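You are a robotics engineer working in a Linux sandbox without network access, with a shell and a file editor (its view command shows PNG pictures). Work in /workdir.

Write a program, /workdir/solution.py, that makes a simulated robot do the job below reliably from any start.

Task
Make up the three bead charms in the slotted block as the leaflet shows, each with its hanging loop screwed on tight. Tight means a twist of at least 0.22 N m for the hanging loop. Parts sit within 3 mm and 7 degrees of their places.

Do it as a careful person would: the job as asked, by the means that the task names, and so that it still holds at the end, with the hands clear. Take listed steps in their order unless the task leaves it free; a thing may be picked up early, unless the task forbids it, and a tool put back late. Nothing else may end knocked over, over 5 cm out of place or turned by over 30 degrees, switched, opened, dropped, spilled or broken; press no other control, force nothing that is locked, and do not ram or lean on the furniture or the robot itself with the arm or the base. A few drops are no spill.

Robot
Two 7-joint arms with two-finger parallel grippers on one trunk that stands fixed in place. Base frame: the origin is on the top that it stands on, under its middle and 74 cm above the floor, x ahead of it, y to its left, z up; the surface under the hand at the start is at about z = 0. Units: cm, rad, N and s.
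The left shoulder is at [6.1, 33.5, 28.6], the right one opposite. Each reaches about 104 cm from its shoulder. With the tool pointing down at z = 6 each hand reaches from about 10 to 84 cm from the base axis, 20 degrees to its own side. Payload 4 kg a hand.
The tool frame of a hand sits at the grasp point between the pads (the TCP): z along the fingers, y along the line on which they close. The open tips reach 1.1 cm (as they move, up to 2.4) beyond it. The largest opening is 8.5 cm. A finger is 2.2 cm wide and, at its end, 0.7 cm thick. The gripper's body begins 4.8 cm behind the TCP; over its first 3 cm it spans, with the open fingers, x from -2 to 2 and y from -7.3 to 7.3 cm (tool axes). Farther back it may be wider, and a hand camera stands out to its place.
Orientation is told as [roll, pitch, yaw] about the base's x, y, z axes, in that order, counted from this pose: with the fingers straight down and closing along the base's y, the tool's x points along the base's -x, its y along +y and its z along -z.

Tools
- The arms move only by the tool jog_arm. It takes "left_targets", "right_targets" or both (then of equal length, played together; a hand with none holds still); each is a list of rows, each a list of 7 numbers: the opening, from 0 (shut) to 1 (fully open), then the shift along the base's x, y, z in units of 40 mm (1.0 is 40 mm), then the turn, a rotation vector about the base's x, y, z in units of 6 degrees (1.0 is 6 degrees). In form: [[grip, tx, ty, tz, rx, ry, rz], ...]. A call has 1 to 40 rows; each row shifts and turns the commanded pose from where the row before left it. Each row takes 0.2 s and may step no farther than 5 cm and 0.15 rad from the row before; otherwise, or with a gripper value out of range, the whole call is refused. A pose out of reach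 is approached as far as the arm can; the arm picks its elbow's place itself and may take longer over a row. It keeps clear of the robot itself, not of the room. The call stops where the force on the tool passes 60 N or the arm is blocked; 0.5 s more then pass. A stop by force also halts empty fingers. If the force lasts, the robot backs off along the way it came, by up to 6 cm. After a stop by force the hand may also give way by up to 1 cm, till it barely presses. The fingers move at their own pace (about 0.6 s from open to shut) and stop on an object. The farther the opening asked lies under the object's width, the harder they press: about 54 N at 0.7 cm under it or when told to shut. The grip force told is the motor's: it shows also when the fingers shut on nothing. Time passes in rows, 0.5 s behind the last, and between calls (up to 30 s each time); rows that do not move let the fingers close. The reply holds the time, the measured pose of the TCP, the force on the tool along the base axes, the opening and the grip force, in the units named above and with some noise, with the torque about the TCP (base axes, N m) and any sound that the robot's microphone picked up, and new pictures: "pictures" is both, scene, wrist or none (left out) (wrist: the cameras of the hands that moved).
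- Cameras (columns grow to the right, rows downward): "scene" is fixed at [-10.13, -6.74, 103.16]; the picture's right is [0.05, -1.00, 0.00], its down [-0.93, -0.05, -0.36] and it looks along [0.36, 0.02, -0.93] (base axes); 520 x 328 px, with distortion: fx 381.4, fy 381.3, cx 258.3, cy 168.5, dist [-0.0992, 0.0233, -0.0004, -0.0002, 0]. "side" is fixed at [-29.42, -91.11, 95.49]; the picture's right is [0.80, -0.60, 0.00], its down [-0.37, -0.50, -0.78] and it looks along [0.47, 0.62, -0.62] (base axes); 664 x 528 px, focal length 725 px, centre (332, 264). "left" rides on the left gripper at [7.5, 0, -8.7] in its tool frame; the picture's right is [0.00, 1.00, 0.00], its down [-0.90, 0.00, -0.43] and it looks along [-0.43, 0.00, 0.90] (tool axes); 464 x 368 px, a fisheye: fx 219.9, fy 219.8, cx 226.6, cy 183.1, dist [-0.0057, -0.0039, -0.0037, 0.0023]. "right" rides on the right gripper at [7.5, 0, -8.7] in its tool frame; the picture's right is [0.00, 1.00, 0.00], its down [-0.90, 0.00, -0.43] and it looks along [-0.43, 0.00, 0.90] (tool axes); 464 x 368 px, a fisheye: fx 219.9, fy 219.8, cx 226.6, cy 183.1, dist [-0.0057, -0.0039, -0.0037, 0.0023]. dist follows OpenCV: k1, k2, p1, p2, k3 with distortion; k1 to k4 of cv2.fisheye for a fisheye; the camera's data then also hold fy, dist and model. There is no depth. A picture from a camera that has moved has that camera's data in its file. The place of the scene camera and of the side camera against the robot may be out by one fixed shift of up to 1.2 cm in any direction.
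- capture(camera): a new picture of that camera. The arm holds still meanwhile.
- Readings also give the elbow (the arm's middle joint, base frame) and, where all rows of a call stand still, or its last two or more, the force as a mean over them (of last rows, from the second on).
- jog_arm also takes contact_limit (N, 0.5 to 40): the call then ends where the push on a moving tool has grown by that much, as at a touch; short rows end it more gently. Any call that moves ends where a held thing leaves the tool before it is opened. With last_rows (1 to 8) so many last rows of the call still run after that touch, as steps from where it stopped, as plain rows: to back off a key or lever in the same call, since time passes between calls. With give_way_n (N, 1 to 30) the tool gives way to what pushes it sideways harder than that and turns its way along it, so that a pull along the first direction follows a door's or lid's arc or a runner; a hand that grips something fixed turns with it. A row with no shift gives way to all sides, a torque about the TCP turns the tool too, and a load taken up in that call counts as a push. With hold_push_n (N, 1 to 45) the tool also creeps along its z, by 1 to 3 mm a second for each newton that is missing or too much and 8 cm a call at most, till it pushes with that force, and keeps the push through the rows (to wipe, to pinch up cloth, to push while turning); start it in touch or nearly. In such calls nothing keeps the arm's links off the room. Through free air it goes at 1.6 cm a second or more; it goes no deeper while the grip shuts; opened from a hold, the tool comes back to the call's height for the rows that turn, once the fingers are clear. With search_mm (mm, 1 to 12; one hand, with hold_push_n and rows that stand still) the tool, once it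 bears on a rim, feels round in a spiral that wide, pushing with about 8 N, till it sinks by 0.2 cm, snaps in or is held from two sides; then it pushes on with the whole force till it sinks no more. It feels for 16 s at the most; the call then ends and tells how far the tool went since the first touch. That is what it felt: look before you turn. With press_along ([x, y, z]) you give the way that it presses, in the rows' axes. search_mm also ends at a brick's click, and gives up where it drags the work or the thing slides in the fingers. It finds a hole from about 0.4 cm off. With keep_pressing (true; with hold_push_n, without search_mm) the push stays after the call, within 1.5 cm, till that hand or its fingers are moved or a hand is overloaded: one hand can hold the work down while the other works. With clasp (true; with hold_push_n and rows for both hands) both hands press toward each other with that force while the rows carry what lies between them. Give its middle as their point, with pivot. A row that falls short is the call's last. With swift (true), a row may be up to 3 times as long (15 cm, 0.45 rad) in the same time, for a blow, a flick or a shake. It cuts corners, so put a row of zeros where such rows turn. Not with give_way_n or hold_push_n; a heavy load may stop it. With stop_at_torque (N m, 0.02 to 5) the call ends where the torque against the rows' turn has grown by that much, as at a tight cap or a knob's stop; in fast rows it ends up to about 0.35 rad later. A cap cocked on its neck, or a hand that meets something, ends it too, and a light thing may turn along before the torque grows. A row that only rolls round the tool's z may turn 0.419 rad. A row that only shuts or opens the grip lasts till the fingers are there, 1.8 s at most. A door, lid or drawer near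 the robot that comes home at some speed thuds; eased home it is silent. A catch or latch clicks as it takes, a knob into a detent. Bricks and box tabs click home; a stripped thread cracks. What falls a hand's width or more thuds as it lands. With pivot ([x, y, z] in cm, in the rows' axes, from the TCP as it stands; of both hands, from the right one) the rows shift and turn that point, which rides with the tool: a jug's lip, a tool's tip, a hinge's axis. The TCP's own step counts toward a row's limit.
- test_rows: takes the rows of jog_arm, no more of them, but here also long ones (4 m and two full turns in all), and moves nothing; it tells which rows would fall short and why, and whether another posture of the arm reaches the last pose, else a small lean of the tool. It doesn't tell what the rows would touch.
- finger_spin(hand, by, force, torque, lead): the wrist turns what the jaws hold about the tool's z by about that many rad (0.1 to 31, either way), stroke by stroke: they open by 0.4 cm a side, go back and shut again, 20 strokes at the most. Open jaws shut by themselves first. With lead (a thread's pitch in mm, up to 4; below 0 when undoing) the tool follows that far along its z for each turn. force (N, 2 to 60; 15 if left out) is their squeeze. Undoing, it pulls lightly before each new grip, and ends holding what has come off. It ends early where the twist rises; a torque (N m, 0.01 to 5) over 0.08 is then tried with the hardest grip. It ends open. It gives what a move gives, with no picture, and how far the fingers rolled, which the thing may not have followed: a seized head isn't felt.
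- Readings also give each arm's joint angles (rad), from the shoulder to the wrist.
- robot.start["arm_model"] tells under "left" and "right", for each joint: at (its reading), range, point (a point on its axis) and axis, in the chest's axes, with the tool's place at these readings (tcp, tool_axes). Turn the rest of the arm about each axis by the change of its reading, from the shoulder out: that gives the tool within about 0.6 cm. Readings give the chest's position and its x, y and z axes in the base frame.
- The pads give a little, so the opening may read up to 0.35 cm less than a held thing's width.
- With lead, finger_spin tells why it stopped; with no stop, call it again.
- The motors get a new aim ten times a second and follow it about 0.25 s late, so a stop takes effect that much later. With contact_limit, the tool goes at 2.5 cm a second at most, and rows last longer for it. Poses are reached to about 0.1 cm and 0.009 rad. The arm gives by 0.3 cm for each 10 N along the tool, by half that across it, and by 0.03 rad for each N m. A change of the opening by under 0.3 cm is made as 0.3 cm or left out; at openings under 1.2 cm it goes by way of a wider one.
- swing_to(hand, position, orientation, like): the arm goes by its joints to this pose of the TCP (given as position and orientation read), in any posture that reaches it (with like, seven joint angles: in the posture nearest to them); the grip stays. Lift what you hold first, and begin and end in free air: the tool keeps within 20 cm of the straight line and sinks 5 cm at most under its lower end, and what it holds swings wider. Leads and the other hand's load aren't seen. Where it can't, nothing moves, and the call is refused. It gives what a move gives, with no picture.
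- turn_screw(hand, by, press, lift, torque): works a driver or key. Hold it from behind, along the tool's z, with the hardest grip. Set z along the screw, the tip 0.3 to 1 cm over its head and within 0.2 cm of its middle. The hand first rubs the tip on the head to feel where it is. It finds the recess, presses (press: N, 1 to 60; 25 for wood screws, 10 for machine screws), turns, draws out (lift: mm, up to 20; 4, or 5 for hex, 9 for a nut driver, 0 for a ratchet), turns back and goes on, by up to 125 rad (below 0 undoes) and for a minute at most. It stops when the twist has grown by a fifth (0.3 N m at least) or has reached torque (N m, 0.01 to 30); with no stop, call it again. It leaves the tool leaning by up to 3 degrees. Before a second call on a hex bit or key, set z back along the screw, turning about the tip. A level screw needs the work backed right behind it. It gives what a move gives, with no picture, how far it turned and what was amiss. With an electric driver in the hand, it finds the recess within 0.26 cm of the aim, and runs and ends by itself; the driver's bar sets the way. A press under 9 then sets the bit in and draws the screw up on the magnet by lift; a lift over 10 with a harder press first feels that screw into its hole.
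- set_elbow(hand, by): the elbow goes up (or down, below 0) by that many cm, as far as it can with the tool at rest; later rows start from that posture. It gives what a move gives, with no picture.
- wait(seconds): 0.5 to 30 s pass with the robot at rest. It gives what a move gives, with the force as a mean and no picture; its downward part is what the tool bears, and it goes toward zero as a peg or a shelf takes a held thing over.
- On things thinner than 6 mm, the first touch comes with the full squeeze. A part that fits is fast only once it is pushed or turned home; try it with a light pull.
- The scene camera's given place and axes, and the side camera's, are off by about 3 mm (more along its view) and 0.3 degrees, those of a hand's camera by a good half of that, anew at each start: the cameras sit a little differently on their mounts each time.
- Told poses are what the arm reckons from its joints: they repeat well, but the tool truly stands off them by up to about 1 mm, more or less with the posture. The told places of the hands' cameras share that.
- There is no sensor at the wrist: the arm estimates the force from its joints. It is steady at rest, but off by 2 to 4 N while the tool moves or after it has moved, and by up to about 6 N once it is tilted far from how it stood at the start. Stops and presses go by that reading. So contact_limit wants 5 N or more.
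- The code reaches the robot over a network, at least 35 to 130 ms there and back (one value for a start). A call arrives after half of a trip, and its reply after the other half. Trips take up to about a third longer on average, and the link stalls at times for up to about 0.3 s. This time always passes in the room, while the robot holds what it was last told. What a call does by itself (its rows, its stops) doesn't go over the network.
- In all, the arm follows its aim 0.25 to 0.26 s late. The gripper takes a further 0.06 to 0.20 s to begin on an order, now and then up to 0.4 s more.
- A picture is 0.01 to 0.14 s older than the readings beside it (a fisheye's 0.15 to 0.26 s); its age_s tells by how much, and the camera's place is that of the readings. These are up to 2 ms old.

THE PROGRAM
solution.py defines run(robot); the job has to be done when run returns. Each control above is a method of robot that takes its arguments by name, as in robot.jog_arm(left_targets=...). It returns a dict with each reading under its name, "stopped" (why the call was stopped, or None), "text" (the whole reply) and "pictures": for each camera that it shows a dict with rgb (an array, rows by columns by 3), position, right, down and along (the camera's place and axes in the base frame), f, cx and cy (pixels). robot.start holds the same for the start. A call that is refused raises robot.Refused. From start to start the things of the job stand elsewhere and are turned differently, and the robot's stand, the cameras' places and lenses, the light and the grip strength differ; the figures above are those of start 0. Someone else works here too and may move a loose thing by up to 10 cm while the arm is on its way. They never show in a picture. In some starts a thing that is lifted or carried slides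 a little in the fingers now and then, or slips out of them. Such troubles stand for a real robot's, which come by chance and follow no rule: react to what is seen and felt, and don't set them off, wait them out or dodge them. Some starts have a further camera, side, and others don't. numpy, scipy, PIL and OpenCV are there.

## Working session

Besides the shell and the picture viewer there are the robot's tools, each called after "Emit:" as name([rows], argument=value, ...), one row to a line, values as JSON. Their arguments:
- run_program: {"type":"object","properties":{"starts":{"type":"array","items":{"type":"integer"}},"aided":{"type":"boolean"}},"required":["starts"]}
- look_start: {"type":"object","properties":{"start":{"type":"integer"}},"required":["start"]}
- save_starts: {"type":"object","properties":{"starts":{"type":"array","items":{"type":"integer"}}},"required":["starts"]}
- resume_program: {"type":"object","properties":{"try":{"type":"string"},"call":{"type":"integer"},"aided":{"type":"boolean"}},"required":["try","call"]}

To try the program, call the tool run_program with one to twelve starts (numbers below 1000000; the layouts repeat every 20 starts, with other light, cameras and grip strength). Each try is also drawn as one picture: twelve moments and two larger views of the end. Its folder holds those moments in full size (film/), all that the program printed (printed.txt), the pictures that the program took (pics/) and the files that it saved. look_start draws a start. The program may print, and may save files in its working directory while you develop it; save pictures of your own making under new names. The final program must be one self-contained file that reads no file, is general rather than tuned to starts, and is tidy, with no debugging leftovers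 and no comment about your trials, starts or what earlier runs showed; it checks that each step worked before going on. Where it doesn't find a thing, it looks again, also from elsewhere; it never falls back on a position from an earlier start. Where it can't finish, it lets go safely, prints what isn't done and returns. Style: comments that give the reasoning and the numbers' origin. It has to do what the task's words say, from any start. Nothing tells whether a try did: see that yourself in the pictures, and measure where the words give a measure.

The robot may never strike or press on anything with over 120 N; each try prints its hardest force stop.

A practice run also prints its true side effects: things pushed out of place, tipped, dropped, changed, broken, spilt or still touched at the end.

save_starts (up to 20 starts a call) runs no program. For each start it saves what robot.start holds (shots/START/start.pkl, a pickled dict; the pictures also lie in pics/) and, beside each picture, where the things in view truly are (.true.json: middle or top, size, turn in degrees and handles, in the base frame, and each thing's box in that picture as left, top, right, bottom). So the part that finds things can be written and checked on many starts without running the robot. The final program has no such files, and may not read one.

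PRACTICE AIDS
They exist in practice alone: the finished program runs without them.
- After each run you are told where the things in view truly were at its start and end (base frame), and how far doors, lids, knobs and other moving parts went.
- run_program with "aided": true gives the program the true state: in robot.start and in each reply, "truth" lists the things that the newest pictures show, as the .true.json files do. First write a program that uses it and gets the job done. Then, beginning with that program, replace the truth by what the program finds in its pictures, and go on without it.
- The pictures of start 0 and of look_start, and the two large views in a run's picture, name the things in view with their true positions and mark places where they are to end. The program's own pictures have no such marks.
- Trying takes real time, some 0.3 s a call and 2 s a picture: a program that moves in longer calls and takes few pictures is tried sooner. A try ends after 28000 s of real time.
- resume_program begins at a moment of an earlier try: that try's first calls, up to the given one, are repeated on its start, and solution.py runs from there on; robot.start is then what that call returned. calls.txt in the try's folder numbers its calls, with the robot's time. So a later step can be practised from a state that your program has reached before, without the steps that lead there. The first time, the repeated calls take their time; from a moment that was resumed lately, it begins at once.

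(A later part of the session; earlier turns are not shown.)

```bash
cd /workdir; cat src/00_head.py src/10_view.py src/20_block.py
```

```text
"""Makes up three bead charms in the slotted block and screws their hanging loops on.

Lengths are in cm and angles in degrees unless a name says otherwise. Everything is found
with the two hand cameras. The left hand does the bars and the loops, the right hand the beads.
"""
import contextlib
import itertools
from collections import namedtuple
from functools import partial

import cv2
import numpy as np
from scipy.optimize import least_squares
from scipy.spatial.transform import Rotation

X, Y, Z = np.eye(3)

# ---------------------------------------------------------------- the kit, as measured

# The block's frame lies on the table under the middle slot, with x away from the labels.
SLOT_Y = (6.5, 0.0, -6.5)           # slots 1, 2 and 3
BLOCK_SIZE, BLOCK_TOP = (5.0, 19.0), 2.6
SLOT_SIZE, SLOT_FLOOR = (0.55, 2.3), 0.8
LABEL_SIZE, LABEL_X, LABEL_Z = (1.6, 2.0), -3.8, 0.87
TRAY_FLOOR, TRAY_RIM = 0.5, 1.4
LOOSE_TOP = 3.6                     # finger tips at this height pass over the block and all loose parts

# A bar's frame lies in the end of its paddle, with z along the rod and y across the paddle.
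BAR_LENGTH, COLLAR_TOP, ROD_RADIUS = 11.0, 3.0, 0.175
RAIL_Z = 2.2                        # height of a bar's axis on the tray's rails
ROD_TIP = SLOT_FLOOR + BAR_LENGTH

# A bead's frame lies in its middle and a loop's in the middle of its barrel, with z along the hole.
Part = namedtuple('Part', 'width height hole')
BIG, DARK, SPACER, LOOP = Part(2.7, 2.5, 0.7), Part(1.6, 1.4, 0.55), Part(2.2, 0.9, 0.55), Part(1.4, 1.2, 0.35)
# For each big bead: its range of hues, the saturation that sets it off from the bluish mat or the
# orange wood, and the least share of its outline that has this colour (the rest is flecks and eyelet).
COLOURS = {'orange': (10, 35, 0.66, 0.28), 'yellow': (39, 65, 0.48, 0.42), 'teal': (150, 198, 0.30, 0.13),
           'blue': (203, 245, 0.33, 0.09), 'purple': (255, 305, 0.28, 0.16), 'pink': (315, 358, 0.24, 0.20)}
PARTS = {'dark': DARK, 'spacer': SPACER, 'loop': LOOP, **{colour: BIG for colour in COLOURS}}
RING_MIDDLE, RING_THICKNESS = 1.25, 0.4
THREAD_TURN, THREAD_LEAD = 6 * 360, 0.05    # from where a loop takes on the rod to where it is home; cm a turn
LOOP_HOME = 11.95                   # the height of its barrel's middle then
TIGHT = 0.22                        # N m

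# The leaflet's steps 2 to 7, each for slots 1, 2 and 3.
STEPS = (('bar', 'bar', 'bar'), ('dark', 'dark', 'dark'), ('pink', 'yellow', 'teal'),
         ('spacer', 'spacer', 'spacer'), ('blue', 'purple', 'orange'), ('loop', 'loop', 'loop'))


class Setback(Exception):
    """A try that did not work; the step can be begun again."""


class Slipped(Setback):
    """What the hand held has left it."""


class Astray(Setback):
    """A part was not taken by its place, which may therefore not be where it was."""


class Trouble(Exception):
    """A step that cannot be done."""


# ---------------------------------------------------------------- geometry

Pose = namedtuple('Pose', 'at axes')    # a place, and the frame's axes as columns


def turn(axis, degrees):
    return Rotation.from_rotvec(np.radians(degrees) * np.asarray(axis, float)).as_matrix()


def tool_axes(yaw, pitch=0.0, roll=0.0):
    """With a pitch below 0 the fingers point away from the camera's side."""
    return turn(Z, yaw) @ turn(Y, pitch) @ turn(X, roll) @ np.diag([-1.0, 1.0, -1.0])


def tool_angles(axes):
    return Rotation.from_matrix(axes @ np.diag([-1.0, 1.0, -1.0])).as_euler('ZYX', degrees=True)


def chain(outer, inner):
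    return Pose(outer.at + outer.axes @ inner.at, outer.axes @ inner.axes)


def inverse(pose):
    return Pose(-pose.axes.T @ pose.at, pose.axes.T)


def shifted(pose, by):
    return Pose(pose.at + by, pose.axes)


def at_height(pose, z):
    """The pose, raised to z if it is lower."""
    return shifted(pose, Z * max(0.0, z - pose.at[2]))


def level(x, y, z, yaw=0.0):
    return Pose(np.array([x, y, z], float), turn(Z, yaw))


def pointing(at, axis):
    """A pose with its z along an axis and its y level."""
    return Pose(np.asarray(at, float), turn(Z, heading(axis)) @ turn(Y, angle_between(Z, axis)))


def between(a, b, share):
    rotation = Rotation.from_matrix(b.axes @ a.axes.T).as_rotvec()
    return Pose(a.at + share * (b.at - a.at), Rotation.from_rotvec(share * rotation).as_matrix() @ a.axes)


def degrees_apart(a, b):
    return np.degrees(Rotation.from_matrix(a.axes @ b.axes.T).magnitude())


def points_of(pose, points):
    return pose.at + np.asarray(points, float) @ pose.axes.T


def heading(vector):
    return np.degrees(np.arctan2(vector[1], vector[0]))


def wrap(degrees, period=360.0):
    return (degrees + period / 2) % period - period / 2


def angle_between(a, b):
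    return np.degrees(np.arctan2(np.linalg.norm(np.cross(a, b)), np.dot(a, b)))


def apart(a, b):
    """The level distance between two places."""
    return np.hypot(a[0] - b[0], a[1] - b[1])


def box(xs, ys, zs):
    return np.array([(x, y, z) for x in xs for y in ys for z in zs], float)


def drum(radius, low, high, sides=12):
    turns = np.linspace(0, 2 * np.pi, sides, endpoint=False)
    return np.array([(radius * np.cos(t), radius * np.sin(t), z) for t in turns for z in (low, high)])


def finger_reach(opening):
    """How far the finger tips stand out beyond the TCP: 2.4 when shut, 1.1 when fully open."""
    return 2.4 - 1.3 * (opening / 8.5) ** 2.4


# ---------------------------------------------------------------- pictures

def gripper_shape(opening):
    """The gripper as its own camera sees it. A shape is a list of convex pieces, each given by its corners."""
    half, tip = opening / 2, finger_reach(opening)
    body = np.vstack([box((-2, 2.2), (-3.2, 3.2), (-4.6,)), box((-3.5, 3.5), (-3.8, 3.8), (-7.5,))])
    pad = box((-1.15, 1.15), (half - 0.05, half + 0.75), (tip - 4.2, tip))
    finger = box((-0.9, 0.9), (half + 0.5, half + 1.5), (tip - 4.2, tip - 1.6))
    links = np.vstack([box((-1.6, 1.6), (half, half + 2.4), (tip - 4.2,)), box((-1.6, 1.6), (1.0, 7.3), (-7.0,)),
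                       box((-1.6, 1.6), (5.0 + half / 2,), (-4.9,))])
    return [body] + [piece * (1, side, 1) for piece in (pad, finger, links) for side in (-1, 1)]


class View:
    """A hand camera's picture, with the hand's pose and the camera's mount on the hand."""

    def __init__(self, picture, hand, opening, mount, white):
        self.raw = picture['rgb']
        self.rgb = self.raw.astype(np.float32) * np.float32(white)
        self.focal = np.array([picture['f'], picture['fy']])
        self.centre = np.array([picture['cx'], picture['cy']])
        self.dist = picture['dist']
        self.hand, self.camera = hand, chain(hand, mount)
        # 1 where the picture shows the table; 0 outside the lens's circle and on what hides it.
        rows, columns = np.indices(self.raw.shape[:2])
        self.clear = np.float32((np.hypot(columns - self.centre[0], rows - self.centre[1]) < 224) & (rows < 330))
        self.hide(gripper_shape(opening), hand)

    def project(self, points, camera=None):
        camera = camera or self.camera
        local = (np.asarray(points, float) - camera.at) @ camera.axes
        radius = np.maximum(np.hypot(local[..., 0], local[..., 1]), 1e-9)
        angle = np.arctan2(radius, local[..., 2])
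        bent = angle * np.polyval([*self.dist[::-1], 1.0], np.minimum(angle, 1.2) ** 2)
        return local[..., :2] * (bent / radius)[..., None] * self.focal + self.centre

    def cover(self, shape, pose):
        """1 where a shape is in the picture, and 0 elsewhere."""
        mask = np.zeros_like(self.clear)
        for piece in shape:
            outline = cv2.convexHull(self.project(points_of(pose, piece)).astype(np.float32))
            cv2.fillConvexPoly(mask, np.round(outline).astype(np.int32), 1)
        return mask

    def hide(self, shape, pose):
        self.clear *= 1 - self.cover(shape, pose)

    def sample(self, image, points):
        pixels = self.project(points).astype(np.float32)
        return cv2.remap(image, pixels[..., 0], pixels[..., 1], cv2.INTER_LINEAR)

    def grey(self):
        return self.rgb.mean(2)

    def colours(self):
        """The log of red, green and blue, with shadows counting for less than changes of colour."""
        shade = np.log(self.rgb + 12)
        return shade - 0.7 * shade.mean(2, keepdims=True)

    def brass(self):
        """How much each pixel looks like brass: about 1 on it, 0.35 on wood and 0 on grey."""
        _, green, blue = cv2.split(cv2.GaussianBlur(self.rgb, (0, 0), 0.6))
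        glint = self.raw[..., :2].min(2) > 235      # burnt out, so without a colour of its own
        return np.where(glint, 1.0, 1.7 * (green - blue) / (green + blue + 12)).astype(np.float32)


def sheet(pose, half_x, half_y, per_cm):
    """A grid of points on the x-y plane of a pose, to see a picture as from straight above it."""
    xs, ys = (np.arange(-round(half * per_cm), round(half * per_cm) + 1) / per_cm for half in (half_x, half_y))
    return pose.at + xs[:, None, None] * pose.axes[:, 0] + ys[None, :, None] * pose.axes[:, 1]


def edge_kernel(outside, band):
    """Inside less outside along an outline; `outside` is each cell's signed distance from it."""
    return balanced(-outside * np.exp(-0.5 * (outside / band) ** 2))


def balanced(kernel):
    return np.where(kernel > 0, kernel / kernel.clip(0).sum(), kernel / (-kernel).clip(0).sum()).astype(np.float32)


def from_rectangle(size):
    return lambda cells: np.max(np.abs(cells[..., :2]) - np.array(size) / 2, axis=-1)


def from_circle(width):
    return lambda cells: np.hypot(cells[..., 0], cells[..., 1]) - width / 2


def centre_on(view, image, guess, outline, half, play, band=0.08):
    """Shifts an outline in the plane of `guess` to where the image is brightest inside it against
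    outside. Returns that place and the contrast there, which is 0 if the place is not in sight."""
    per_cm, half = 25, np.asarray(half) + 3 * band
    kernel = edge_kernel(outline(sheet(level(0, 0, 0), *half, per_cm)), band)
    cells = sheet(guess, *(half + play), per_cm)
    score = cv2.matchTemplate(view.sample(image, cells), kernel, cv2.TM_CCORR)
    hidden = cv2.matchTemplate(1 - view.sample(view.clear, cells), np.abs(kernel), cv2.TM_CCORR)
    i, j = np.unravel_index(np.where(hidden < 0.02, score, -np.inf).argmax(), score.shape)
    if not (0 < i < score.shape[0] - 1 and 0 < j < score.shape[1] - 1):
        return guess.at, 0.0
    shift = np.array([i + vertex(*score[i - 1:i + 2, j]), j + vertex(*score[i, j - 1:j + 2])])
    shift = (shift - (np.array(score.shape) - 1) / 2) / per_cm
    return guess.at + guess.axes[:, :2] @ shift, float(score[i, j])


def vertex(before, at, after):
    """Where the parabola through three even samples has its top, from the middle one."""
    return float(np.clip(0.5 * (before - after) / min(before - 2 * at + after, -1e-9), -0.5, 0.5))


def peaks(score, least, spacing):
    """The cells of a map's separate tops, the highest first."""
    score, found = score.copy(), []
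    while score.max() > least and len(found) < 40:
        i, j = np.unravel_index(score.argmax(), score.shape)
        found.append((i, j))
        cv2.circle(score, (int(j), int(i)), int(spacing), float(least), -1)
    return found


def unevenness(view, cells):
    """How far the ground at these points is from being all of one colour: over 0.15 if something lies there."""
    pixels = view.sample(cv2.GaussianBlur(view.colours(), (0, 0), 1.0), cells).reshape(-1, 3)
    return float(np.percentile(np.linalg.norm(pixels - np.median(pixels, axis=0), axis=1), 96))


def change(before, after, place, half, shift=0.0):
    """How much the colours about a place differ between two views, with the place shifted in the second."""
    cells = sheet(level(*place), half, half, 15)
    return np.abs(after.sample(after.colours(), cells + shift) - before.sample(before.colours(), cells)).mean()


def has_risen(before, after, place):
    """Whether what was at a place has gone up with the hand between two views, rather than stayed."""
    return change(before, after, place, 1.3, after.hand.at - before.hand.at) < change(before, after, place, 1.3)


# ---------------------------------------------------------------- finding the block

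# What is measured on the block: its three white labels and its three dark slots.
MARKS = ([((LABEL_X, y, LABEL_Z), LABEL_SIZE, 1) for y in SLOT_Y]
         + [((0.0, y, BLOCK_TOP), SLOT_SIZE, -1) for y in SLOT_Y])


def spot_block(view):
    """Rough poses for the block in a wide view, the likeliest first: where each of its marks
    stands out against what lies beside it."""
    per_cm, found = 6, []
    shade = np.log(view.grey() + 10)

    def moved(values, x, y):
        return np.roll(values, (-round(x * per_cm), -round(y * per_cm)), (0, 1))

    for yaw in range(-40, 41, 3):
        cells, scores = sheet(level(*view.hand.at[:2], 0, yaw), 26, 36, per_cm), []
        for x, z, sign, size, around in ((LABEL_X, LABEL_Z, 1, (9, 7), ((0, 2.2), (0, -2.2))),
                                         (0, BLOCK_TOP, -1, (9, 3), ((0, 2.2), (0, -2.2), (0.8, 0), (-0.8, 0)))):
            patch = cv2.blur(view.sample(sign * shade, cells + z * Z), size)
            seen = cv2.erode(view.sample(view.clear, cells + z * Z), np.ones((27, 27))) > 0.99
            contrast = seen * (patch - np.max([moved(patch, *offset) for offset in around], axis=0))
            scores += [moved(contrast, x, y) for y in SLOT_Y]
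        score = np.min(scores, axis=0)
        i, j = np.unravel_index(score.argmax(), score.shape)
        found.append((score[i, j], level(*cells[i, j], yaw)))
    poses = []
    for score, pose in sorted(found, key=lambda item: -item[0]):
        if score > 0.1 and all(apart(pose.at, other.at) > 4 for other in poses):
            poses.append(pose)
    return poses


def measure_marks(view, block, play):
    """The picture places of those marks that are in sight, by their number in MARKS."""
    grey, pixels = view.grey(), {}
    for number, (place, size, sign) in enumerate(MARKS):
        guess = Pose(points_of(block, place), block.axes)
        at, contrast = centre_on(view, sign * grey, guess, from_rectangle(size), np.array(size) / 2, play)
        if contrast > 0.12 * view.sample(grey, sheet(guess, 1.2, 1.4, 5)).mean():
            pixels[number] = view.project(at)
    return pixels


def white_of(view, block):
    """Gains for red, green and blue that make the labels' paper neutral."""
    paper = np.vstack([view.sample(view.raw.astype(np.float32), sheet(chain(block, level(*place)), 0.6, 0.8, 10))
                       .reshape(-1, 3) for place, _, sign in MARKS if sign > 0])
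    colour = paper[paper.sum(1) > np.median(paper.sum(1))].mean(0)
    return colour.mean() / colour


def adjust(sightings, block, mount, mount_known):
    """Fits the block's pose, and unless it is known the camera's mount, to the marks measured in
    several views. Views at different yaws tell the two apart. Returns both and the misfit in pixels."""
    marks = np.array([place for place, _, _ in MARKS])
    # A camera sits within about 0.17 cm and 0.003 rad of its told place; the arm's height is good to 0.06 cm.
    spread = np.array([5, 5, 0.06, 20] + [0.17] * 3 + [0.003] * 3) * np.where(np.arange(10) > 3, not mount_known, 1)

    def unpack(values):
        step = values * spread
        return (Pose(block.at * (1, 1, 0) + step[:3], turn(Z, step[3]) @ block.axes),
                Pose(mount.at + step[4:7], Rotation.from_rotvec(step[7:]).as_matrix() @ mount.axes))

    def misses(values):
        pose, camera = unpack(values)
        return np.concatenate([view.project(points_of(pose, marks[number]), chain(view.hand, camera)) - pixel
                               for view, pixels in sightings for number, pixel in pixels.items()])

    values = least_squares(lambda v: np.r_[misses(v) / 0.5, v], np.zeros(10), loss='soft_l1', f_scale=2).x
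    return (*unpack(values), 1.5 * np.median(np.abs(misses(values))))
```

```bash
cd /workdir; cat src/30_brass.py src/40_beads.py
```

```text
# ---------------------------------------------------------------- finding the brass parts

def rod_shape(low, high):
    """In short lengths, as the fisheye bends straight lines."""
    cuts = np.linspace(low, high, int(np.ceil((high - low) / 2)) + 1)
    return [drum(ROD_RADIUS, a, b) for a, b in zip(cuts, cuts[1:])]


def ring_shape(radius=0.62, wire=0.08):
    def section(t):
        return [((radius + wire * np.cos(u)) * np.cos(t), wire * np.sin(u),
                 RING_MIDDLE + (radius + wire * np.cos(u)) * np.sin(t)) for u in np.arange(6) * np.pi / 3]
    turns = np.linspace(0, 2 * np.pi, 13)
    return [np.array(section(a) + section(b)) for a, b in zip(turns, turns[1:])]


PADDLE_SHAPE = [np.array([(x, side * y, z) for x in (-0.22, 0.22) for side in (-1, 1)
                          for y, z in ((0.7, 0), (1.1, 0.4), (1.1, 1.85), (0.45, 2.8))]),
                drum(0.45, 2.8, COLLAR_TOP)]
BAR_SHAPE = PADDLE_SHAPE + rod_shape(COLLAR_TOP, BAR_LENGTH)
LOOP_SHAPE = [drum(0.65, -0.6, 0.55, 16)] + ring_shape()        # the ring lies in the x-z plane


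class Window:
    """The part of a view around a brass part, to compare with the part's outline at a trial pose."""
    FINE = 4        # outlines are drawn this many times finer than the picture

    def __init__(self, view, shape, pose, margin):
        self.view = view
        pixels = view.project(points_of(pose, np.vstack(shape)))
        limit = np.array(view.clear.shape[::-1])
        self.low = np.clip(pixels.min(0) - margin, 0, limit - 2).astype(int)
        self.high = np.clip(pixels.max(0) + margin, self.low + 2, limit).astype(int)
        part = np.s_[self.low[1]:self.high[1], self.low[0]:self.high[0]]
        self.brass, self.clear = view.brass()[part], view.clear[part]

    def draw(self, shape, pose):
        size = self.high - self.low
        canvas = np.zeros((size[1] * self.FINE, size[0] * self.FINE), np.uint8)
        pixels = self.view.project(points_of(pose, np.vstack(shape))) - self.low
        corners = np.round(((pixels + 0.5) * self.FINE - 0.5) * 16).astype(np.int32)
        for piece in np.split(corners, np.cumsum([len(piece) for piece in shape])[:-1]):
            cv2.fillConvexPoly(canvas, cv2.convexHull(piece), 255, cv2.LINE_8, 4)
        return cv2.resize(canvas, tuple(int(n) for n in size), interpolation=cv2.INTER_AREA) / np.float32(255)

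    def expect(self, shape, pose, blur):
        """Takes the brass's level from inside the outline and the ground's from around it."""
        inside = self.draw(shape, pose)
        around = self.clear * (cv2.GaussianBlur(inside, (0, 0), blur) < 0.06)
        self.ground = (cv2.GaussianBlur(np.minimum(self.brass, 0.55) * around, (0, 0), 2 + blur)
                       / (cv2.GaussianBlur(around, (0, 0), 2 + blur) + 1e-6))
        body = self.brass[(inside > 0.9) & (self.clear > 0)]
        self.level = max(0.65, np.median(body)) if body.size else 1.0
        self.seen = cv2.GaussianBlur(np.minimum(self.brass, 1.1 * self.level) * self.clear, (0, 0), blur - 0.9)
        self.blur = blur

    def model(self, shape, pose):
        cover = cv2.GaussianBlur(self.draw(shape, pose), (0, 0), 0.9)
        return cover, (self.ground + cover * (self.level - self.ground)) * self.clear

    def misses(self, shape, pose):
        return (cv2.GaussianBlur(self.model(shape, pose)[1], (0, 0), self.blur - 0.9) - self.seen).ravel()

    def tally(self, shape, pose):
        """The misfit near the outline, and what it would be with no part there."""
        cover, model = self.model(shape, pose)
        near = cv2.dilate(cover, np.ones((7, 7))) > 0.3
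        return np.array([((image - self.seen)[near] ** 2).sum() for image in (model, self.ground * self.clear)])


def nudged(pose, middle, step):
    """The pose after a shift (cm) and a turn (degrees) about its own axes through `middle`."""
    axes = pose.axes @ Rotation.from_rotvec(np.radians(step[3:])).as_matrix()
    return Pose(points_of(pose, middle + step[:3]) - axes @ middle, axes)


# `quality` is the share of the brass along the outline that the shape explains (about 0.9 if it
# is right), and `amount` is how much brass that is.
Fit = namedtuple('Fit', 'pose quality amount')


def fit_shape(views, shape, pose, middle, spread):
    """Moves a shape till its outline matches the brass in the views, from blurred to sharp.
    `spread` is how far it may be off along and about its own axes (0: not at all)."""
    middle, spread = np.array(middle, float), np.array(spread, float)
    free, step = np.flatnonzero(spread), np.zeros(6)
    probes = np.diag([0.04] * 3 + [np.degrees(0.04 / np.abs(np.vstack(shape) - middle).max())] * 2 + [3.0])
    windows = [Window(view, shape, pose, 24) for view in views]

    def misses(trial):
        # Neighbouring pixels err together, hence the low weight against `spread`.
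        placed = nudged(pose, middle, trial)
        return np.concatenate([window.misses(shape, placed) for window in windows] + [0.5 * trial[free] / spread[free]])

    for blur in (3.0, 1.8, 1.2):
        for _ in range(4):
            for window in windows:
                window.expect(shape, nudged(pose, middle, step), blur)
            slopes = np.array([(misses(step + probes[k]) - misses(step - probes[k])) / 2 for k in free])
            change = np.linalg.solve(slopes @ slopes.T, -slopes @ misses(step))
            step[free] += np.clip(change, -8, 8) * probes[free, free]
            if np.abs(change).max() < 0.1 * blur:
                break
    pose = nudged(pose, middle, step)
    left, whole = sum(window.tally(shape, pose) for window in windows)
    return Fit(pose, 1 - left / max(whole, 1e-6), whole - left)


def spot_brass(view, middle, half):
    """Rough poses of the lying bars, and of other small brass things, within `half` of a place."""
    per_cm = 8
    cells = sheet(level(*middle[:2], 1.5), half + 9, half + 9, per_cm)
    brass = view.sample(view.brass() * view.clear, cells)
    radius = np.linalg.norm(sheet(level(0, 0, 0), 2.4, 2.4, per_cm), axis=-1)
    core, rim = (np.float32(mask / mask.sum()) for mask in (radius < 0.6, (radius > 1.8) & (radius < 2.4)))
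    blobs = cv2.filter2D(brass, -1, core) - cv2.filter2D(brass, -1, rim)
    turns = np.radians(np.arange(0, 360, 1.5))
    along = np.stack([np.cos(turns), np.sin(turns)], -1)[:, None]
    across = along[..., ::-1] * (-1, 1)
    bars, others = [], []
    for i, j in peaks(blobs * (np.abs(cells - middle)[..., :2].max(2) < half), 0.35, 2.2 * per_cm):
        def strip(side):
            spots = np.float32((i, j) + per_cm * (along * np.arange(2.2, 9, 0.2)[:, None] + across * side))
            return cv2.remap(brass, spots[..., 1], spots[..., 0], cv2.INTER_LINEAR)

        # A bar shows as a thin ridge of brass that runs away from its paddle.
        sides = np.arange(-0.45, 0.46, 0.15)
        ridges = np.array([np.percentile(strip(s) - np.maximum(strip(s - 0.6), strip(s + 0.6)), 35, axis=1)
                           for s in sides])
        side, way = np.unravel_index(ridges.argmax(), ridges.shape)
        if ridges.max() > 0.13:
            end = cells[i, j] + np.r_[sides[side] * across[way, 0] - 1.3 * along[way, 0], 0]
            bars.append(pointing(end, np.r_[along[way, 0], 0]))
        else:
            others.append(level(*cells[i, j]))
    return bars, others


def find_rod(view, seat, low):
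    """Looks for a standing rod, as a ridge of brass above height `low`. Returns how far its tip is off
    its place (a slot has 3.5 degrees of play, across the paddle only), or None if it is not there."""
    brass, heights = view.brass(), np.linspace(low, ROD_TIP - 0.3, 30)[:, None] - SLOT_FLOOR
    leans = np.arange(-0.8, 0.81, 0.04)[:, None] * seat.axes[:, 0]
    lines = seat.at + heights * Z + leans[:, None] * (heights - 0.9) / (BAR_LENGTH - 0.9)
    aside = turn(Z, heading(seat.at - view.camera.at)) @ Y
    rod = np.mean([view.sample(brass, lines + side * aside) for side in (-0.1, 0, 0.1)], axis=0)
    ground = np.maximum(*(view.sample(brass, lines + side * aside) for side in (-0.4, 0.4)))
    seen = view.sample(view.clear, lines)
    ridges = ((rod - ground) * seen).sum(1) / (seen.sum(1) + 2)
    best = (ridges - 0.04 * np.linalg.norm(leans, axis=1)).argmax()
    if ridges[best] < 0.08:     # a rod gives 0.19 or more
        return None
    return leans[best] * (np.linalg.norm(leans[best]) > 0.15)       # less is within the error of the view


def fit_bar(views, guess):
    """A lying bar's pose from two views, whether it is on the rails, on the table or askew."""
    low, high = (on_sight_line(views[0], guess, z) for z in (0.5, RAIL_Z))
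    free = max((fit_shape(views, BAR_SHAPE, start, (0, 0, 4), (1, 0.5, 0.7, 5, 8, 0)) for start in (low, high)),
               key=lambda fit: fit.quality)
    # The thin rod's slope is poorly seen, so the rails are believed if they explain about as much.
    on_rails = fit_shape(views, BAR_SHAPE, high, (0, 0, 4), (0, 0.5, 0.7, 5, 0, 0))
    return on_rails if on_rails.quality > free.quality - 0.05 else free


def on_sight_line(view, pose, z):
    """The pose at height z that the view shows in the same place."""
    sight = pose.at - view.camera.at
    return shifted(pose, sight * (z - pose.at[2]) / sight[2])


def fit_loop(views, guess):
    """A loop's pose from two views. Neither its ring's direction nor whether it stands is known."""
    at = on_sight_line(views[0], guess, 1.0).at
    standing = [fit_shape(views, LOOP_SHAPE, level(*at, yaw), (0, 0, 0.4), (0.5, 0.5, 0.4, 0, 0, 40))
                for yaw in (0, 45, 90, 135)]
    # A lying loop tends to tip on to its ring, which then lies flat.
    lying = [fit_shape(views, LOOP_SHAPE, Pose(at, turn(Z, yaw) @ turn(Y, 100) @ turn(Z, roll)), (0, 0, 0.4),
                       (0.5, 0.5, 0.5, 25, 25, 60)) for yaw in range(0, 360, 45) for roll in (0, 90)]
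    return max(standing + lying, key=lambda fit: fit.quality * fit.amount * (fit.quality > 0))


# ---------------------------------------------------------------- finding the beads

Sighting = namedtuple('Sighting', 'at name strength')


def sectors(grid, count):
    """Masks that cut a grid about its middle like a cake."""
    number = np.floor(np.arctan2(grid[..., 1], grid[..., 0]) / (2 * np.pi) * count) % count
    return [number == k for k in range(count)]


def spot_beads(view, middle, half):
    """The beads that lie within `half` of a place, wherever their holes point."""
    per_cm = 8
    cells = sheet(level(*middle[:2], 1.3), half + 4, half + 4, per_cm)
    rgb, seen = view.sample(view.rgb, cells), view.sample(view.clear, cells)
    grid = sheet(level(0, 0, 0), 2.4, 2.4, per_cm)
    radius = np.linalg.norm(grid, axis=-1)

    def mean(image, mask):
        return cv2.filter2D(image, -1, np.float32(mask / mask.sum()))

    def tops(score, least, name):
        in_sight = mean(seen, radius < PARTS[name].width / 2 + 0.3) > 0.95
        return [Sighting(cells[i, j], name, float(score[i, j] / least))
                for i, j in peaks(score * in_sight, least, 1.5 * per_cm)]

    def stands_out(image, bead):
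        """By how much a disc exceeds its surroundings on nearly every side; an edge does so on half at most."""
        edge = bead.width / 2
        inner, outer = (radius > 0.45 * edge) & (radius < 0.9 * edge), (radius > edge + 0.1) & (radius < edge + 0.6)
        steps = [mean(image, inner & sector) - mean(image, outer & sector) for sector in sectors(grid, 10)]
        return np.sort(steps, axis=0)[1:4].mean(0)

    # The big beads are told by their colour.
    hue, saturation, value = cv2.split(cv2.cvtColor(cv2.GaussianBlur(rgb, (0, 0), 0.6), cv2.COLOR_RGB2HSV))
    saturation *= value / (value + 4)       # the hue of black is noise
    big = []
    for name, (low, high, rich, least) in COLOURS.items():
        match = np.clip(np.minimum(hue - low, high - hue) / 6 + 0.5, 0, 1) * np.clip((saturation - rich) / 0.1 + 0.5, 0, 1)
        big += tops(mean(match, radius < 1.4) - mean(match, (radius > 1.8) & (radius < 2.4)), least, name)

    # A spacer is white on any ground. A dark bead is browner than the mat, and has less green
    # in its brown than the table, the rails and the brass have; shadows change neither.
    red, green, blue = cv2.split(np.log(rgb + 12))
    tint, ruddy = mean(red - blue, radius < 0.7), (red + blue) / 2 - green
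    around = np.sort([mean(ruddy, (radius > 1.0) & (radius < 1.6) & sector) for sector in sectors(grid, 8)], axis=0)
    ruddy = mean(ruddy, radius < 0.7)
    brown = (tint > 0.08) & (tint < 0.6) & (ruddy > 0.025)
    small = tops(stands_out(blue, SPACER) * (np.abs(tint) < 0.25), 0.16, 'spacer')
    small += tops(np.maximum(stands_out(red - blue, DARK) / 0.15, (ruddy - around[4:7].mean(0)) / 0.022) * brown, 1, 'dark')

    beads = []      # the big ones come first, as their flecks would pass for small ones
    for group in (big, small):
        for sighting in sorted(group, key=lambda s: -s.strength):
            if all(apart(sighting.at, other.at) > 0.42 * (PARTS[sighting.name].width + PARTS[other.name].width)
                   for other in beads):
                beads.append(sighting)
    return [bead for bead in beads if np.abs(bead.at - middle)[:2].max() <= half]


def find_outline(view, guess, bead):
    """The middle of a bead's round outline in the plane of `guess`, and the contrast along its faintest
    stretch but one. The root makes every side count, so that a hard shadow does not draw it away."""
    per_cm, half, play = 20, bead.width / 2 + 0.3, 0.3      # spot_beads is good to 0.2 cm
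    grid = sheet(level(0, 0, 0), half, half, per_cm)
    kernel = edge_kernel(from_circle(bead.width)(grid), 0.08)
    channels = cv2.split(view.sample(view.colours(), sheet(guess, half + play, half + play, per_cm)))
    edges = np.array([np.linalg.norm([cv2.matchTemplate(channel, balanced(kernel * sector), cv2.TM_CCORR)
                                      for channel in channels], axis=0) for sector in sectors(grid, 12)])
    i, j = np.unravel_index(np.sqrt(edges).sum(0).argmax(), edges.shape[1:])
    shift = (np.array([i, j]) - (edges.shape[1] - 1) / 2) / per_cm
    return guess.at + guess.axes[:, :2] @ shift, np.sort(edges[:, i, j])[1]


def find_hole(view, top, bead, play):
    """The middle of a bead's hole in the plane of `top`, and how much darker than its rim it is (0 to 1)."""
    shade = np.log(view.rgb[..., :2].mean(2) + 10)
    at, contrast = centre_on(view, -shade, top, from_circle(bead.hole), [bead.hole / 2] * 2, play, band=0.1)
    return at, 1 - np.exp(-contrast)


def hole_directions():
    """Directions 3 degrees apart, from upright to level."""
    return np.array([turn(Z, bearing) @ turn(Y, tilt) @ Z for tilt in range(0, 91, 3)
                     for bearing in np.arange(0, 360, 3 / max(np.sin(np.radians(tilt)), 0.05))])


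def mouths(view, middle, bead, axes):
    """For each direction of a bead's hole, how much the nearer end looks like its mouth: dark, in a
    lighter lip that on a big bead is a brass eyelet. Flecks give 0.6 at most, an open view over 1."""
    sight = (view.camera.at - middle) / np.linalg.norm(view.camera.at - middle)
    axes = axes * np.where(axes @ sight < 0, -1, 1)[:, None]
    across = np.cross(axes, sight + 1e-3)
    across /= np.linalg.norm(across, axis=1, keepdims=True)
    turns = np.linspace(0, 2 * np.pi, 12, endpoint=False)[None, :, None]
    spokes = across[:, None] * np.cos(turns) + np.cross(axes, across)[:, None] * np.sin(turns)

    def ring(image, radius, sunk=0.0):
        return view.sample(image, middle + (0.47 * bead.height - sunk) * axes[:, None] + radius * spokes)

    def all_round(steps):
        return np.sort(steps, axis=1)[:, 1:7].mean(1)

    red, green, blue = cv2.split(np.log(view.rgb + 12))
    lip = bead.hole / 2 + 0.17
    score = all_round(ring(red + green, lip) - ring(red + green, 0.2 * bead.hole)) / 2
    if bead is BIG:
        gold = np.exp(-0.5 * ((red - green - 0.2) / 0.12) ** 2) * np.clip((green - blue - 0.15) / 0.4, 0, 1)
        score += 0.7 * all_round(ring(gold, lip) - ring(gold, 1.0, 0.35))
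    return score.clip(0) * np.minimum(axes @ sight / 0.4, 1) * ring(view.clear, lip).min(1)


class Ground:
    """What a loose part lies on and how much room there is about it, from a view down on it."""
    PER_CM, HALF = 10, 7

    def __init__(self, view, shape, pose, block):
        self.corner = pose.at[:2] - self.HALF
        cells = sheet(level(*pose.at[:2], 1.0), self.HALF, self.HALF, self.PER_CM)
        aside = self.distance(view.sample(view.cover(shape, pose), cells) > 0.5)
        red, green, blue = cv2.split(view.sample(np.log(cv2.GaussianBlur(view.rgb, (0, 0), 1.2) + 12), cells))
        seen = (view.sample(view.clear, cells) > 0.99) & (aside > 0.3)
        near, mat = (aside > 0.45) & (aside < 0.85), seen & (np.abs(red - blue + 0.1) < 0.22)      # wood gives 0.26 or more
        on_mat = mat[near].mean() > 0.22
        # Things differ from the ground in colour or by being lighter; what is only darker is a shadow.
        looks = np.dstack([red - blue, red + blue - 2 * green, green])
        tint, ruddy, light = cv2.split(looks - np.median(looks[near & (mat == on_mat)], axis=0))
        taken = seen & ((np.hypot(tint, ruddy) > 0.2) | (on_mat & (light > 0.7)))
        if not on_mat:      # a tray's rim is wood like the table, and 1 cm wide
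            taken |= (self.distance(mat & (aside > 0.7)) < 1.0) & (aside > 0.05)
        x, y, _ = cv2.split(points_of(inverse(block), cells))
        over_block = (np.abs(x) < BLOCK_SIZE[0] / 2) & (np.abs(y) < BLOCK_SIZE[1] / 2)
        on_block = over_block[len(cells) // 2, len(cells) // 2]
        taken = np.zeros_like(taken) if on_block else taken | over_block
        self.floor = BLOCK_TOP if on_block else TRAY_FLOOR * on_mat
        self.map = np.minimum(self.distance(taken), self.HALF) - self.distance(~taken)

    def distance(self, mask):
        return cv2.distanceTransform(np.uint8(~mask), cv2.DIST_L2, 5) / self.PER_CM

    def room(self, points):
        """How far each point is from anything else; below 0 if it is over something."""
        cells = np.clip(np.round((points[:, :2] - self.corner) * self.PER_CM), 0, len(self.map) - 1).astype(int)
        return self.map[cells[:, 0], cells[:, 1]]
```

```bash
cd /workdir; cat src/50_arm.py src/60_bench.py
```

```text
# ---------------------------------------------------------------- the arms

def hand_boxes(opening):
    """The hand as boxes in the tool's frame: fingers, inner and outer links, camera, body, wrist."""
    half = opening / 2
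    return np.array([((-1.1, -half - 1.5, -2.0), (1.1, half + 1.5, finger_reach(opening))),
                     ((-2.0, -half - 3.3, -4.8), (2.0, half + 3.3, -2.0)),
                     ((-2.0, -7.3, -7.8), (2.0, 7.3, -4.2)),
                     ((2.0, -2.8, -12.0), (10.0, 2.8, -6.8)),
                     ((-3.8, -3.8, -14.0), (3.8, 3.8, -7.8)),
                     ((-4.7, -4.7, -35.0), (4.7, 4.7, -14.0))])


def hand_corners(pose, opening):
    return np.array([points_of(pose, box(*limits.T)) for limits in hand_boxes(opening)])


def tip_height(pose, opening):
    """The height of the finger tips' lowest corner."""
    return points_of(pose, box((-1.1, 1.1), (0,), (finger_reach(opening),)))[:, 2].min()


class Arm:
    """One arm with its hand and camera. The lengths are those of robot.start['arm_model']."""
    UPPER, FORE, HAND = 42.1, 31.4, 31.0
    SPAN = (25.6, 68.0)         # from the shoulder to the wrist, between a folded and a nearly straight elbow

    def __init__(self, robot, side):
        self.robot, self.side = robot, side
        self.sign = 1 if side == 'left' else -1
        self.shoulder = np.array([6.0, 33.0 * self.sign, 28.6])
        self.home = Pose(np.array([30.0, 46.0 * self.sign, 22.0]), tool_axes(180))
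        self.held = None        # the pose in the hand of the part that it holds
        self.take(robot.start)
        self.asked = min(self.opening, 8.5)
        picture = robot.start['pictures'][side]
        axes = Rotation.from_matrix(np.array([picture[k] for k in ('right', 'down', 'along')]).T).as_matrix()
        self.mount = chain(inverse(self.pose), Pose(np.array(picture['position']), axes))
        self.white = np.ones(3)
        self.block = None       # as this arm measures it: each arm errs in its own way

    def take(self, reply):
        """Takes in the readings of a reply."""
        roll, pitch, yaw = np.degrees(reply[self.side + '_orientation'])
        self.pose = Pose(np.array(reply[self.side + '_position']), tool_axes(yaw, pitch, roll))
        self.joints = np.degrees(reply[self.side + '_joint angles'])
        self.opening = reply[self.side + '_opening']
        self.twist = reply[self.side + '_ft_torque'][2]
        if self.held and self.opening < 0.18:       # half of the thinnest part
            self.held = None
            raise Slipped('it slipped out of the fingers')
        return reply

    def wrist(self, pose):
        return pose.at - self.HAND * pose.axes[:, 2] - self.shoulder

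    def posture(self, pose):
        """The joint angles for a pose with the elbow straight up, where it is clear of the mast and the table."""
        wrist = self.wrist(pose)
        cosine = (wrist @ wrist - self.UPPER ** 2 - self.FORE ** 2) / (2 * self.UPPER * self.FORE)
        bend = np.arccos(np.clip(cosine, -1, 1))
        lean = angle_between(Z, wrist) - heading((self.UPPER + self.FORE * np.cos(bend), self.FORE * np.sin(bend)))
        forearm = turn(Z, heading(wrist)) @ turn(Y, lean + np.degrees(bend))
        roll, droop, twist = Rotation.from_matrix(forearm.T @ pose.axes @ turn(Z, 180)).as_euler('ZYZ', degrees=True)
        if abs(roll) > 135:
            roll, droop, twist = wrap(roll + 180), -droop, wrap(twist + 180)
        return np.array([-self.sign * heading(wrist), lean, 0, np.degrees(bend), self.sign * roll, droop, self.sign * twist])

    def pose_at(self, joints):
        """The hand's pose at these joint angles, to about 1 cm."""
        bearing, lean, swivel, bend, roll, droop, twist = joints * (-self.sign, 1, self.sign, 1, self.sign, 1, self.sign)
        upper = turn(Z, bearing) @ turn(Y, lean)
        fore = upper @ turn(Z, swivel) @ turn(Y, bend)
        axes = fore @ turn(Z, roll) @ turn(Y, droop) @ turn(Z, twist + 180)
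        return Pose(self.shoulder + (self.UPPER * upper + self.FORE * fore + self.HAND * axes) @ Z, axes)

    def reaches(self, pose):
        return self.SPAN[0] <= np.linalg.norm(self.wrist(pose)) <= self.SPAN[1] and abs(self.posture(pose)[5]) < 110

    def easy_yaw(self, place):
        """The yaw at which an upright hand has its last joint in the middle: camera away from the shoulder."""
        return 180 + heading(place - self.shoulder)

    def drawn_in(self, pose):
        """An easy pose on the same bearing from the shoulder, where the hand can swing all round."""
        out = (pose.at - self.shoulder) * (1, 1, 0)
        return Pose(pose.at + out * (28 / np.linalg.norm(out) - 1), tool_axes(self.easy_yaw(pose.at)))

    def rows_through(self, poses, step):
        """Rows along straight lines from here through the poses, of `step` cm and 8 degrees at most."""
        rows, last = [], self.pose
        for pose in poses:
            shift = pose.at - last.at
            rotation = Rotation.from_matrix(pose.axes @ last.axes.T).as_rotvec(degrees=True)
            count = int(max(1, np.ceil(np.linalg.norm(shift) / step), np.ceil(np.linalg.norm(rotation) / 8)))
            rows += [[*(shift / 4 / count), *(rotation / 6 / count)]] * count
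            last = pose
        return rows

    def send(self, rows, **options):
        """Plays rows of shifts and turns, up to a stop."""
        for first in range(0, len(rows), 40):
            targets = [[float(self.asked / 8.5), *map(float, row)] for row in rows[first:first + 40]]
            reply = self.take(self.robot.jog_arm(**{self.side + '_targets': targets}, pictures='none', **options))
            if reply['stopped'] or 'out of reach' in reply['text']:
                break

    def off(self, pose):
        """How far the hand is from a pose, with a degree counting as 0.1 cm."""
        return max(np.linalg.norm(pose.at - self.pose.at), degrees_apart(pose, self.pose) / 10)

    def go(self, *poses, step=3.0):
        """Moves through free air."""
        if len(poses) > 1 or self.off(poses[0]) > 0.3:
            self.send(self.rows_through(poses, step))
        if 0.6 < self.off(poses[-1]) < 3:
            self.send(self.rows_through(poses[-1:], 0.5), contact_limit=12)
        if self.off(poses[-1]) > 0.6:
            raise Setback(f'the {self.side} arm did not get to {poses[-1].at.round(1)}')

    def descend(self, pose):
        """Comes down through what should be free air, slowly enough to stop short if it is not."""
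        if self.off(pose) > 0.3:
            self.send(self.rows_through([pose], 0.5), contact_limit=20)
        if self.off(pose) > 0.6:
            self.rise(2)
            raise Astray(f'something is in the way of the {self.side} hand')

    def settle(self, pose):
        """Moves through free air, and takes out the 0.1 cm by which a move falls short."""
        self.go(pose)
        for _ in range(3):
            if self.off(pose) > 0.03:
                self.send(self.rows_through([pose], 1.0))

    def feel(self, pose, limit=8.0, step=0.25):
        """Moves slowly to a pose. Returns False if something was met on the way."""
        for _ in range(2):      # the force is only estimated, so one stop may be a false one
            self.send(self.rows_through([pose], step), contact_limit=limit)
            if np.linalg.norm(pose.at - self.pose.at) < 0.15:
                return True
            limit *= 0.7
        return False

    def rise(self, by):
        self.send(self.rows_through([shifted(self.pose, by * Z)], 1.5))

    def roll(self, degrees, pace, sink=0.0, **options):
        """Turns about the upright, `pace` degrees in a row. Returns how far the hand went round."""
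        count, before = int(np.ceil(abs(degrees) / pace)), tool_angles(self.pose.axes)[0]
        self.send([[0, 0, -sink / 4 / count, 0, 0, degrees / 6 / count]] * count, **options)
        return degrees / 2 + wrap(tool_angles(self.pose.axes)[0] - before - degrees / 2)

    def jaws(self, opening):
        """Opens or shuts the jaws, and returns the opening at which they stand."""
        self.asked, self.held = opening, None
        self.send([[0] * 6])
        return self.opening

    def look(self):
        self.send([[0] * 6] * 2)        # a picture is up to 0.26 s old, so the hand has to have been at rest
        picture = self.robot.capture(camera=self.side)['pictures'][self.side]
        return View(picture, self.pose, self.opening, self.mount, self.white)

    def swing_joints(self, pose):
        joints = self.posture(pose)
        joints[6] = wrap(joints[6] - 20) + 20       # of the last joint's two ends, this one is easier to leave
        return np.clip(joints, -160, 160)

    def swing(self, pose):
        """Crosses free air by the joints, and arrives with the elbow up. Along straight lines the elbow
        would drift, and in time wind the shoulder up to its end. Returns False if it finds no way."""
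        try:
            self.take(self.robot.swing_to(hand=self.side, position=pose.at.tolist(),
                                          orientation=np.radians(tool_angles(pose.axes)[::-1]).tolist(),
                                          like=np.radians(self.swing_joints(pose)).tolist()))
        except self.robot.Refused:
            return False
        return True


# ---------------------------------------------------------------- getting about and looking

class Bench:
    """The two arms at the table: what stands in their way, how they get about, and the block."""

    def __init__(self, robot):
        self.robot = robot
        self.left, self.right = Arm(robot, 'left'), Arm(robot, 'right')
        self.block = None
        self.charms = [[], [], []]      # the names of the parts in each slot, from the bar up

    def other(self, arm):
        return self.right if arm is self.left else self.left

    def seat(self, arm, slot):
        """The pose of a bar that stands in a slot."""
        return chain(arm.block, level(0, SLOT_Y[slot], SLOT_FLOOR))

    def stack_top(self, slot):
        return SLOT_FLOOR + COLLAR_TOP + sum(PARTS[name].height for name in self.charms[slot][1:5])

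    def obstacles(self, arm, beside):
        """Balls (x, y, z, radius) round the robot's mast and bases, the resting arm and the charms."""
        balls = [(1.6 - 0.23 * z, 0, z, 6.5 if z < 15 else 4) for z in range(2, 60, 4)]
        balls += [(6, y, z, 5.5) for y in (-33, 33) for z in range(2, 30, 4)]
        balls += [(*self.other(arm).shoulder[:2], z, 9) for z in range(30, 60, 5)]
        balls += [(*self.other(arm).home.at[:2], z, 9) for z in range(28, 60, 6)]
        for slot, charm in enumerate(self.charms):
            if charm and slot != beside:
                (x, y, _), top = self.seat(arm, slot).at, self.stack_top(slot)
                tip, thick = (ROD_TIP + 1.6, 0.8) if 'loop' in charm else (ROD_TIP, ROD_RADIUS)
                balls += [(x, y, z, BIG.width / 2 if z < top - 1 else thick) for z in np.arange(tip, 2, -0.7)]
        return np.array(balls)

    def clearance(self, arm, pose, opening, beside=None):
        """The hand's least distance from all that is known to be there, but the charm in slot `beside`."""
        boxes, balls = hand_boxes(opening), self.obstacles(arm, beside)
        local = points_of(inverse(pose), balls[:, :3])[:, None]
        outside = np.maximum(np.maximum(boxes[:, 0] - local, local - boxes[:, 1]), 0)
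        lowest = hand_corners(pose, opening)[..., 2].min(1)
        return min((np.linalg.norm(outside, axis=-1) - balls[:, 3:]).min(), self.room(pose, opening),
                   lowest[1] - TRAY_FLOOR, lowest[2:].min() - RAIL_Z)

    def room(self, pose, opening):
        """The hand's least distance from the wall, 37 cm behind the block, and from the leaflet's stand.
        That is light, 30 cm high, and leans back by 30 degrees from a foot 11 cm or more behind the block."""
        if self.block is None:
            return np.inf
        x, y, z = (hand_corners(pose, opening) - self.block.at).T
        foot = np.array([11, 10, 10, 10, 10, 10])       # only the fingers may come right up to it
        return min(np.max([0.87 * (foot + 0.57 * z - x), y - 6, -46 - y, z - 30], axis=0).min(), 36 - x.max())

    def effort(self, arm, pose, opening, beside=None):
        """How awkward a pose is, on the scale of degrees of tilt; infinite if it will not do."""
        twist = abs(arm.posture(pose)[6])
        gap = self.clearance(arm, pose, opening, beside) if arm.reaches(pose) else 0
        # Near the last joint's end the arm has to help with its elbow.
        return 0.08 * twist + 50 * (twist > 150) + 15 * max(0.0, 1.8 - gap) if gap > 0.3 else np.inf

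    def travel(self, arm, pose):
        """Goes to a pose in free air: straight if it is near, or else over everything."""
        self.park(self.other(arm))
        top = max(arm.pose.at[2], pose.at[2], 7.0)
        start, end = at_height(arm.pose, top), at_height(pose, top)
        if (not arm.held and apart(start.at, end.at) < 15 and degrees_apart(start, end) < 60
                and all(self.effort(arm, between(start, end, share), arm.asked) < 25 for share in np.linspace(0, 1, 9))):
            arm.go(start, end)
            arm.descend(pose)
        else:
            self.cross(arm, pose)

    def cross(self, arm, pose):
        """Rises, swings across and comes down. A swing bows out from the shoulder; if that would
        bring the hand near the leaflet, it is drawn in first."""
        # A swing may sink on its way, so what hangs lowest starts 3.5 cm over a finished charm.
        height = 23.5 if arm.held and np.linalg.norm(arm.held.at) > 4 else 20.0
        arm.go(at_height(arm.pose, height))
        end = at_height(pose, height)
        way = map(arm.pose_at, np.linspace(arm.joints, arm.swing_joints(end), 25))
        if min(self.room(hand, arm.asked) for hand in way) < 2 or not arm.swing(end):
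            for stop in (arm.drawn_in(arm.pose), arm.drawn_in(end), end):
                if not arm.swing(stop):
                    arm.go(stop)
        arm.go(end)
        arm.descend(pose)

    def park(self, arm):
        if arm.off(arm.home) > 2:
            self.cross(arm, arm.home)

    def view_from(self, arm, point, offset):
        """Looks at a point with the camera at `offset` from it, in the easiest pose that shows it
        well. The charms are masked out of the view. Returns None if there is no such
        pose, or if a charm would be in the way."""
        eye, sight = point + offset, -offset / np.linalg.norm(offset)
        charms = [self.seat(arm, slot) for slot, charm in enumerate(self.charms) if charm]
        if any(apart(passed, point) > 1 and passed[2] < 13 and apart(passed, charm.at) < 2
               for passed in np.linspace(point, eye, 20) for charm in charms):
            return None
        options = []
        for yaw in range(0, 360, 15):
            for pitch in range(-50, 51, 10):
                axes = tool_axes(yaw, pitch)
                pose = Pose(eye - axes @ arm.mount.at, axes)
                right, down, along = sight @ axes @ arm.mount.axes
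                above, aside = np.degrees(np.arctan2(-down, along)), np.degrees(np.arcsin(right))
                # The point must be clear of the fingers and of the picture's edge.
                if 0 <= above <= 31 and abs(aside) < 25 and tip_height(pose, arm.asked) > LOOSE_TOP + 1.5 * bool(arm.held):
                    options.append((abs(pitch) + 0.5 * abs(aside) + 2 * self.effort(arm, pose, arm.asked), pose))
        pose = easiest(options)
        if pose is None:
            return None
        self.travel(arm, pose)
        view = arm.look()
        for charm in charms:
            view.hide([drum(1.6, z, z + 3.7) for z in (1.8, 5.5, 9.2)], charm)
        return view

    def view_down(self, arm, point, height):
        """Looks straight down at a point, from higher up if the arm cannot get that near."""
        views = (self.view_from(arm, point * (1, 1, 0), Z * (height + extra)) for extra in (0, 2, 5, 9, 14))
        return next(filter(None, views), None)

    def view_aslant(self, arm, point, away):
        """A view that, with one from `away`, gives the depth: as near and as much across as can be."""
        bearing = heading(point - away) if apart(point, away) > 3 else arm.easy_yaw(point) - 180
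        views = (self.view_from(arm, point, turn(Z, bearing + side) @ (0.6 * height, 0, height))
                 for height in (14, 18, 24) for side in (0, 60, -60, 120, -120, 180))
        return next(filter(None, views), None)

    def make_ready(self):
        """Both hands draw back from the leaflet and the wall, and apart, before they turn."""
        for arm in (self.right, self.left):
            arm.go(Pose(np.array([35.0, arm.pose.at[1], 27.0]), arm.pose.axes))
        for arm in sorted((self.left, self.right), key=lambda arm: -arm.sign * arm.pose.at[1]):
            arm.go(Pose(np.array([35.0, 36.0 * arm.sign, 27.0]), arm.pose.axes))
            self.park(arm)
            arm.jaws(3.5)

    def find_block(self):
        for x, y, z in ((31, 2, 20), (29, -10, 18), (29, 14, 18), (31, 2, 16), (29, -22, 24), (29, 28, 24)):
            self.travel(self.left, Pose(np.array([x, y, z], float), tool_axes(180)))
            for guess in spot_block(self.left.look())[:2]:
                if self.calibrate(self.left, guess) and any(self.calibrate(self.right, self.left.block) for _ in range(2)):
                    self.block = self.left.block
                    return
        raise Trouble('the slotted block was not found')

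    def calibrate(self, arm, block):
        """Measures the block from three sides, which also tells how the camera sits on the hand."""
        sightings = []
        for turned, pitch, z in ((0, -12, 15), (-120, 0, 8), (0, 0, 8), (120, 0, 8)):
            axes = tool_axes(arm.easy_yaw(block.at) + turned, pitch)
            pose = Pose(points_of(block, (-2, 0, z)) - 3.5 * axes[:, 0], axes)
            pose = next(filter(arm.reaches, (shifted(pose, extra * Z) for extra in range(15))), None)
            if pose is None:
                return False
            (arm.go if sightings else partial(self.travel, arm))(pose)
            view = arm.look()
            pixels = measure_marks(view, block, 0.8 if sightings else 1.3)
            if not sightings:
                if len(pixels) < 4:
                    return False
                block = adjust([(view, pixels)], block, arm.mount, True)[0]
                arm.white = white_of(view, block)
            sightings.append((view, pixels))
        block, mount, misfit = adjust(sightings, block, arm.mount, False)
        if misfit > 1.2 or sum(len(pixels) for _, pixels in sightings) < 12:
            return False
        arm.block, arm.mount = block, mount
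        return True

    def follow_block(self):
        """Measures the block again, as it stands loose. One view is good to 0.1 cm, so less is left alone."""
        view = self.view_down(self.left, points_of(self.block, LABEL_X * X), 26)     # the fingers stay over the charms
        pixels = measure_marks(view, self.block, 2.5) if view else {}
        if len(pixels) >= 3:
            block, _, misfit = adjust([(view, pixels)], self.block, self.left.mount, True)
            if misfit < 1.2 and max(apart(points_of(block, y * Y), points_of(self.block, y * Y)) for y in SLOT_Y) > 0.12:
                self.right.block = chain(chain(block, inverse(self.block)), self.right.block)
                self.left.block = self.block = block


def easiest(options):
    """The choice with the least effort among (effort, choice) pairs, or None if none will do."""
    effort, choice = min(options, key=lambda option: option[0], default=(np.inf, None))
    return choice if effort < np.inf else None
```

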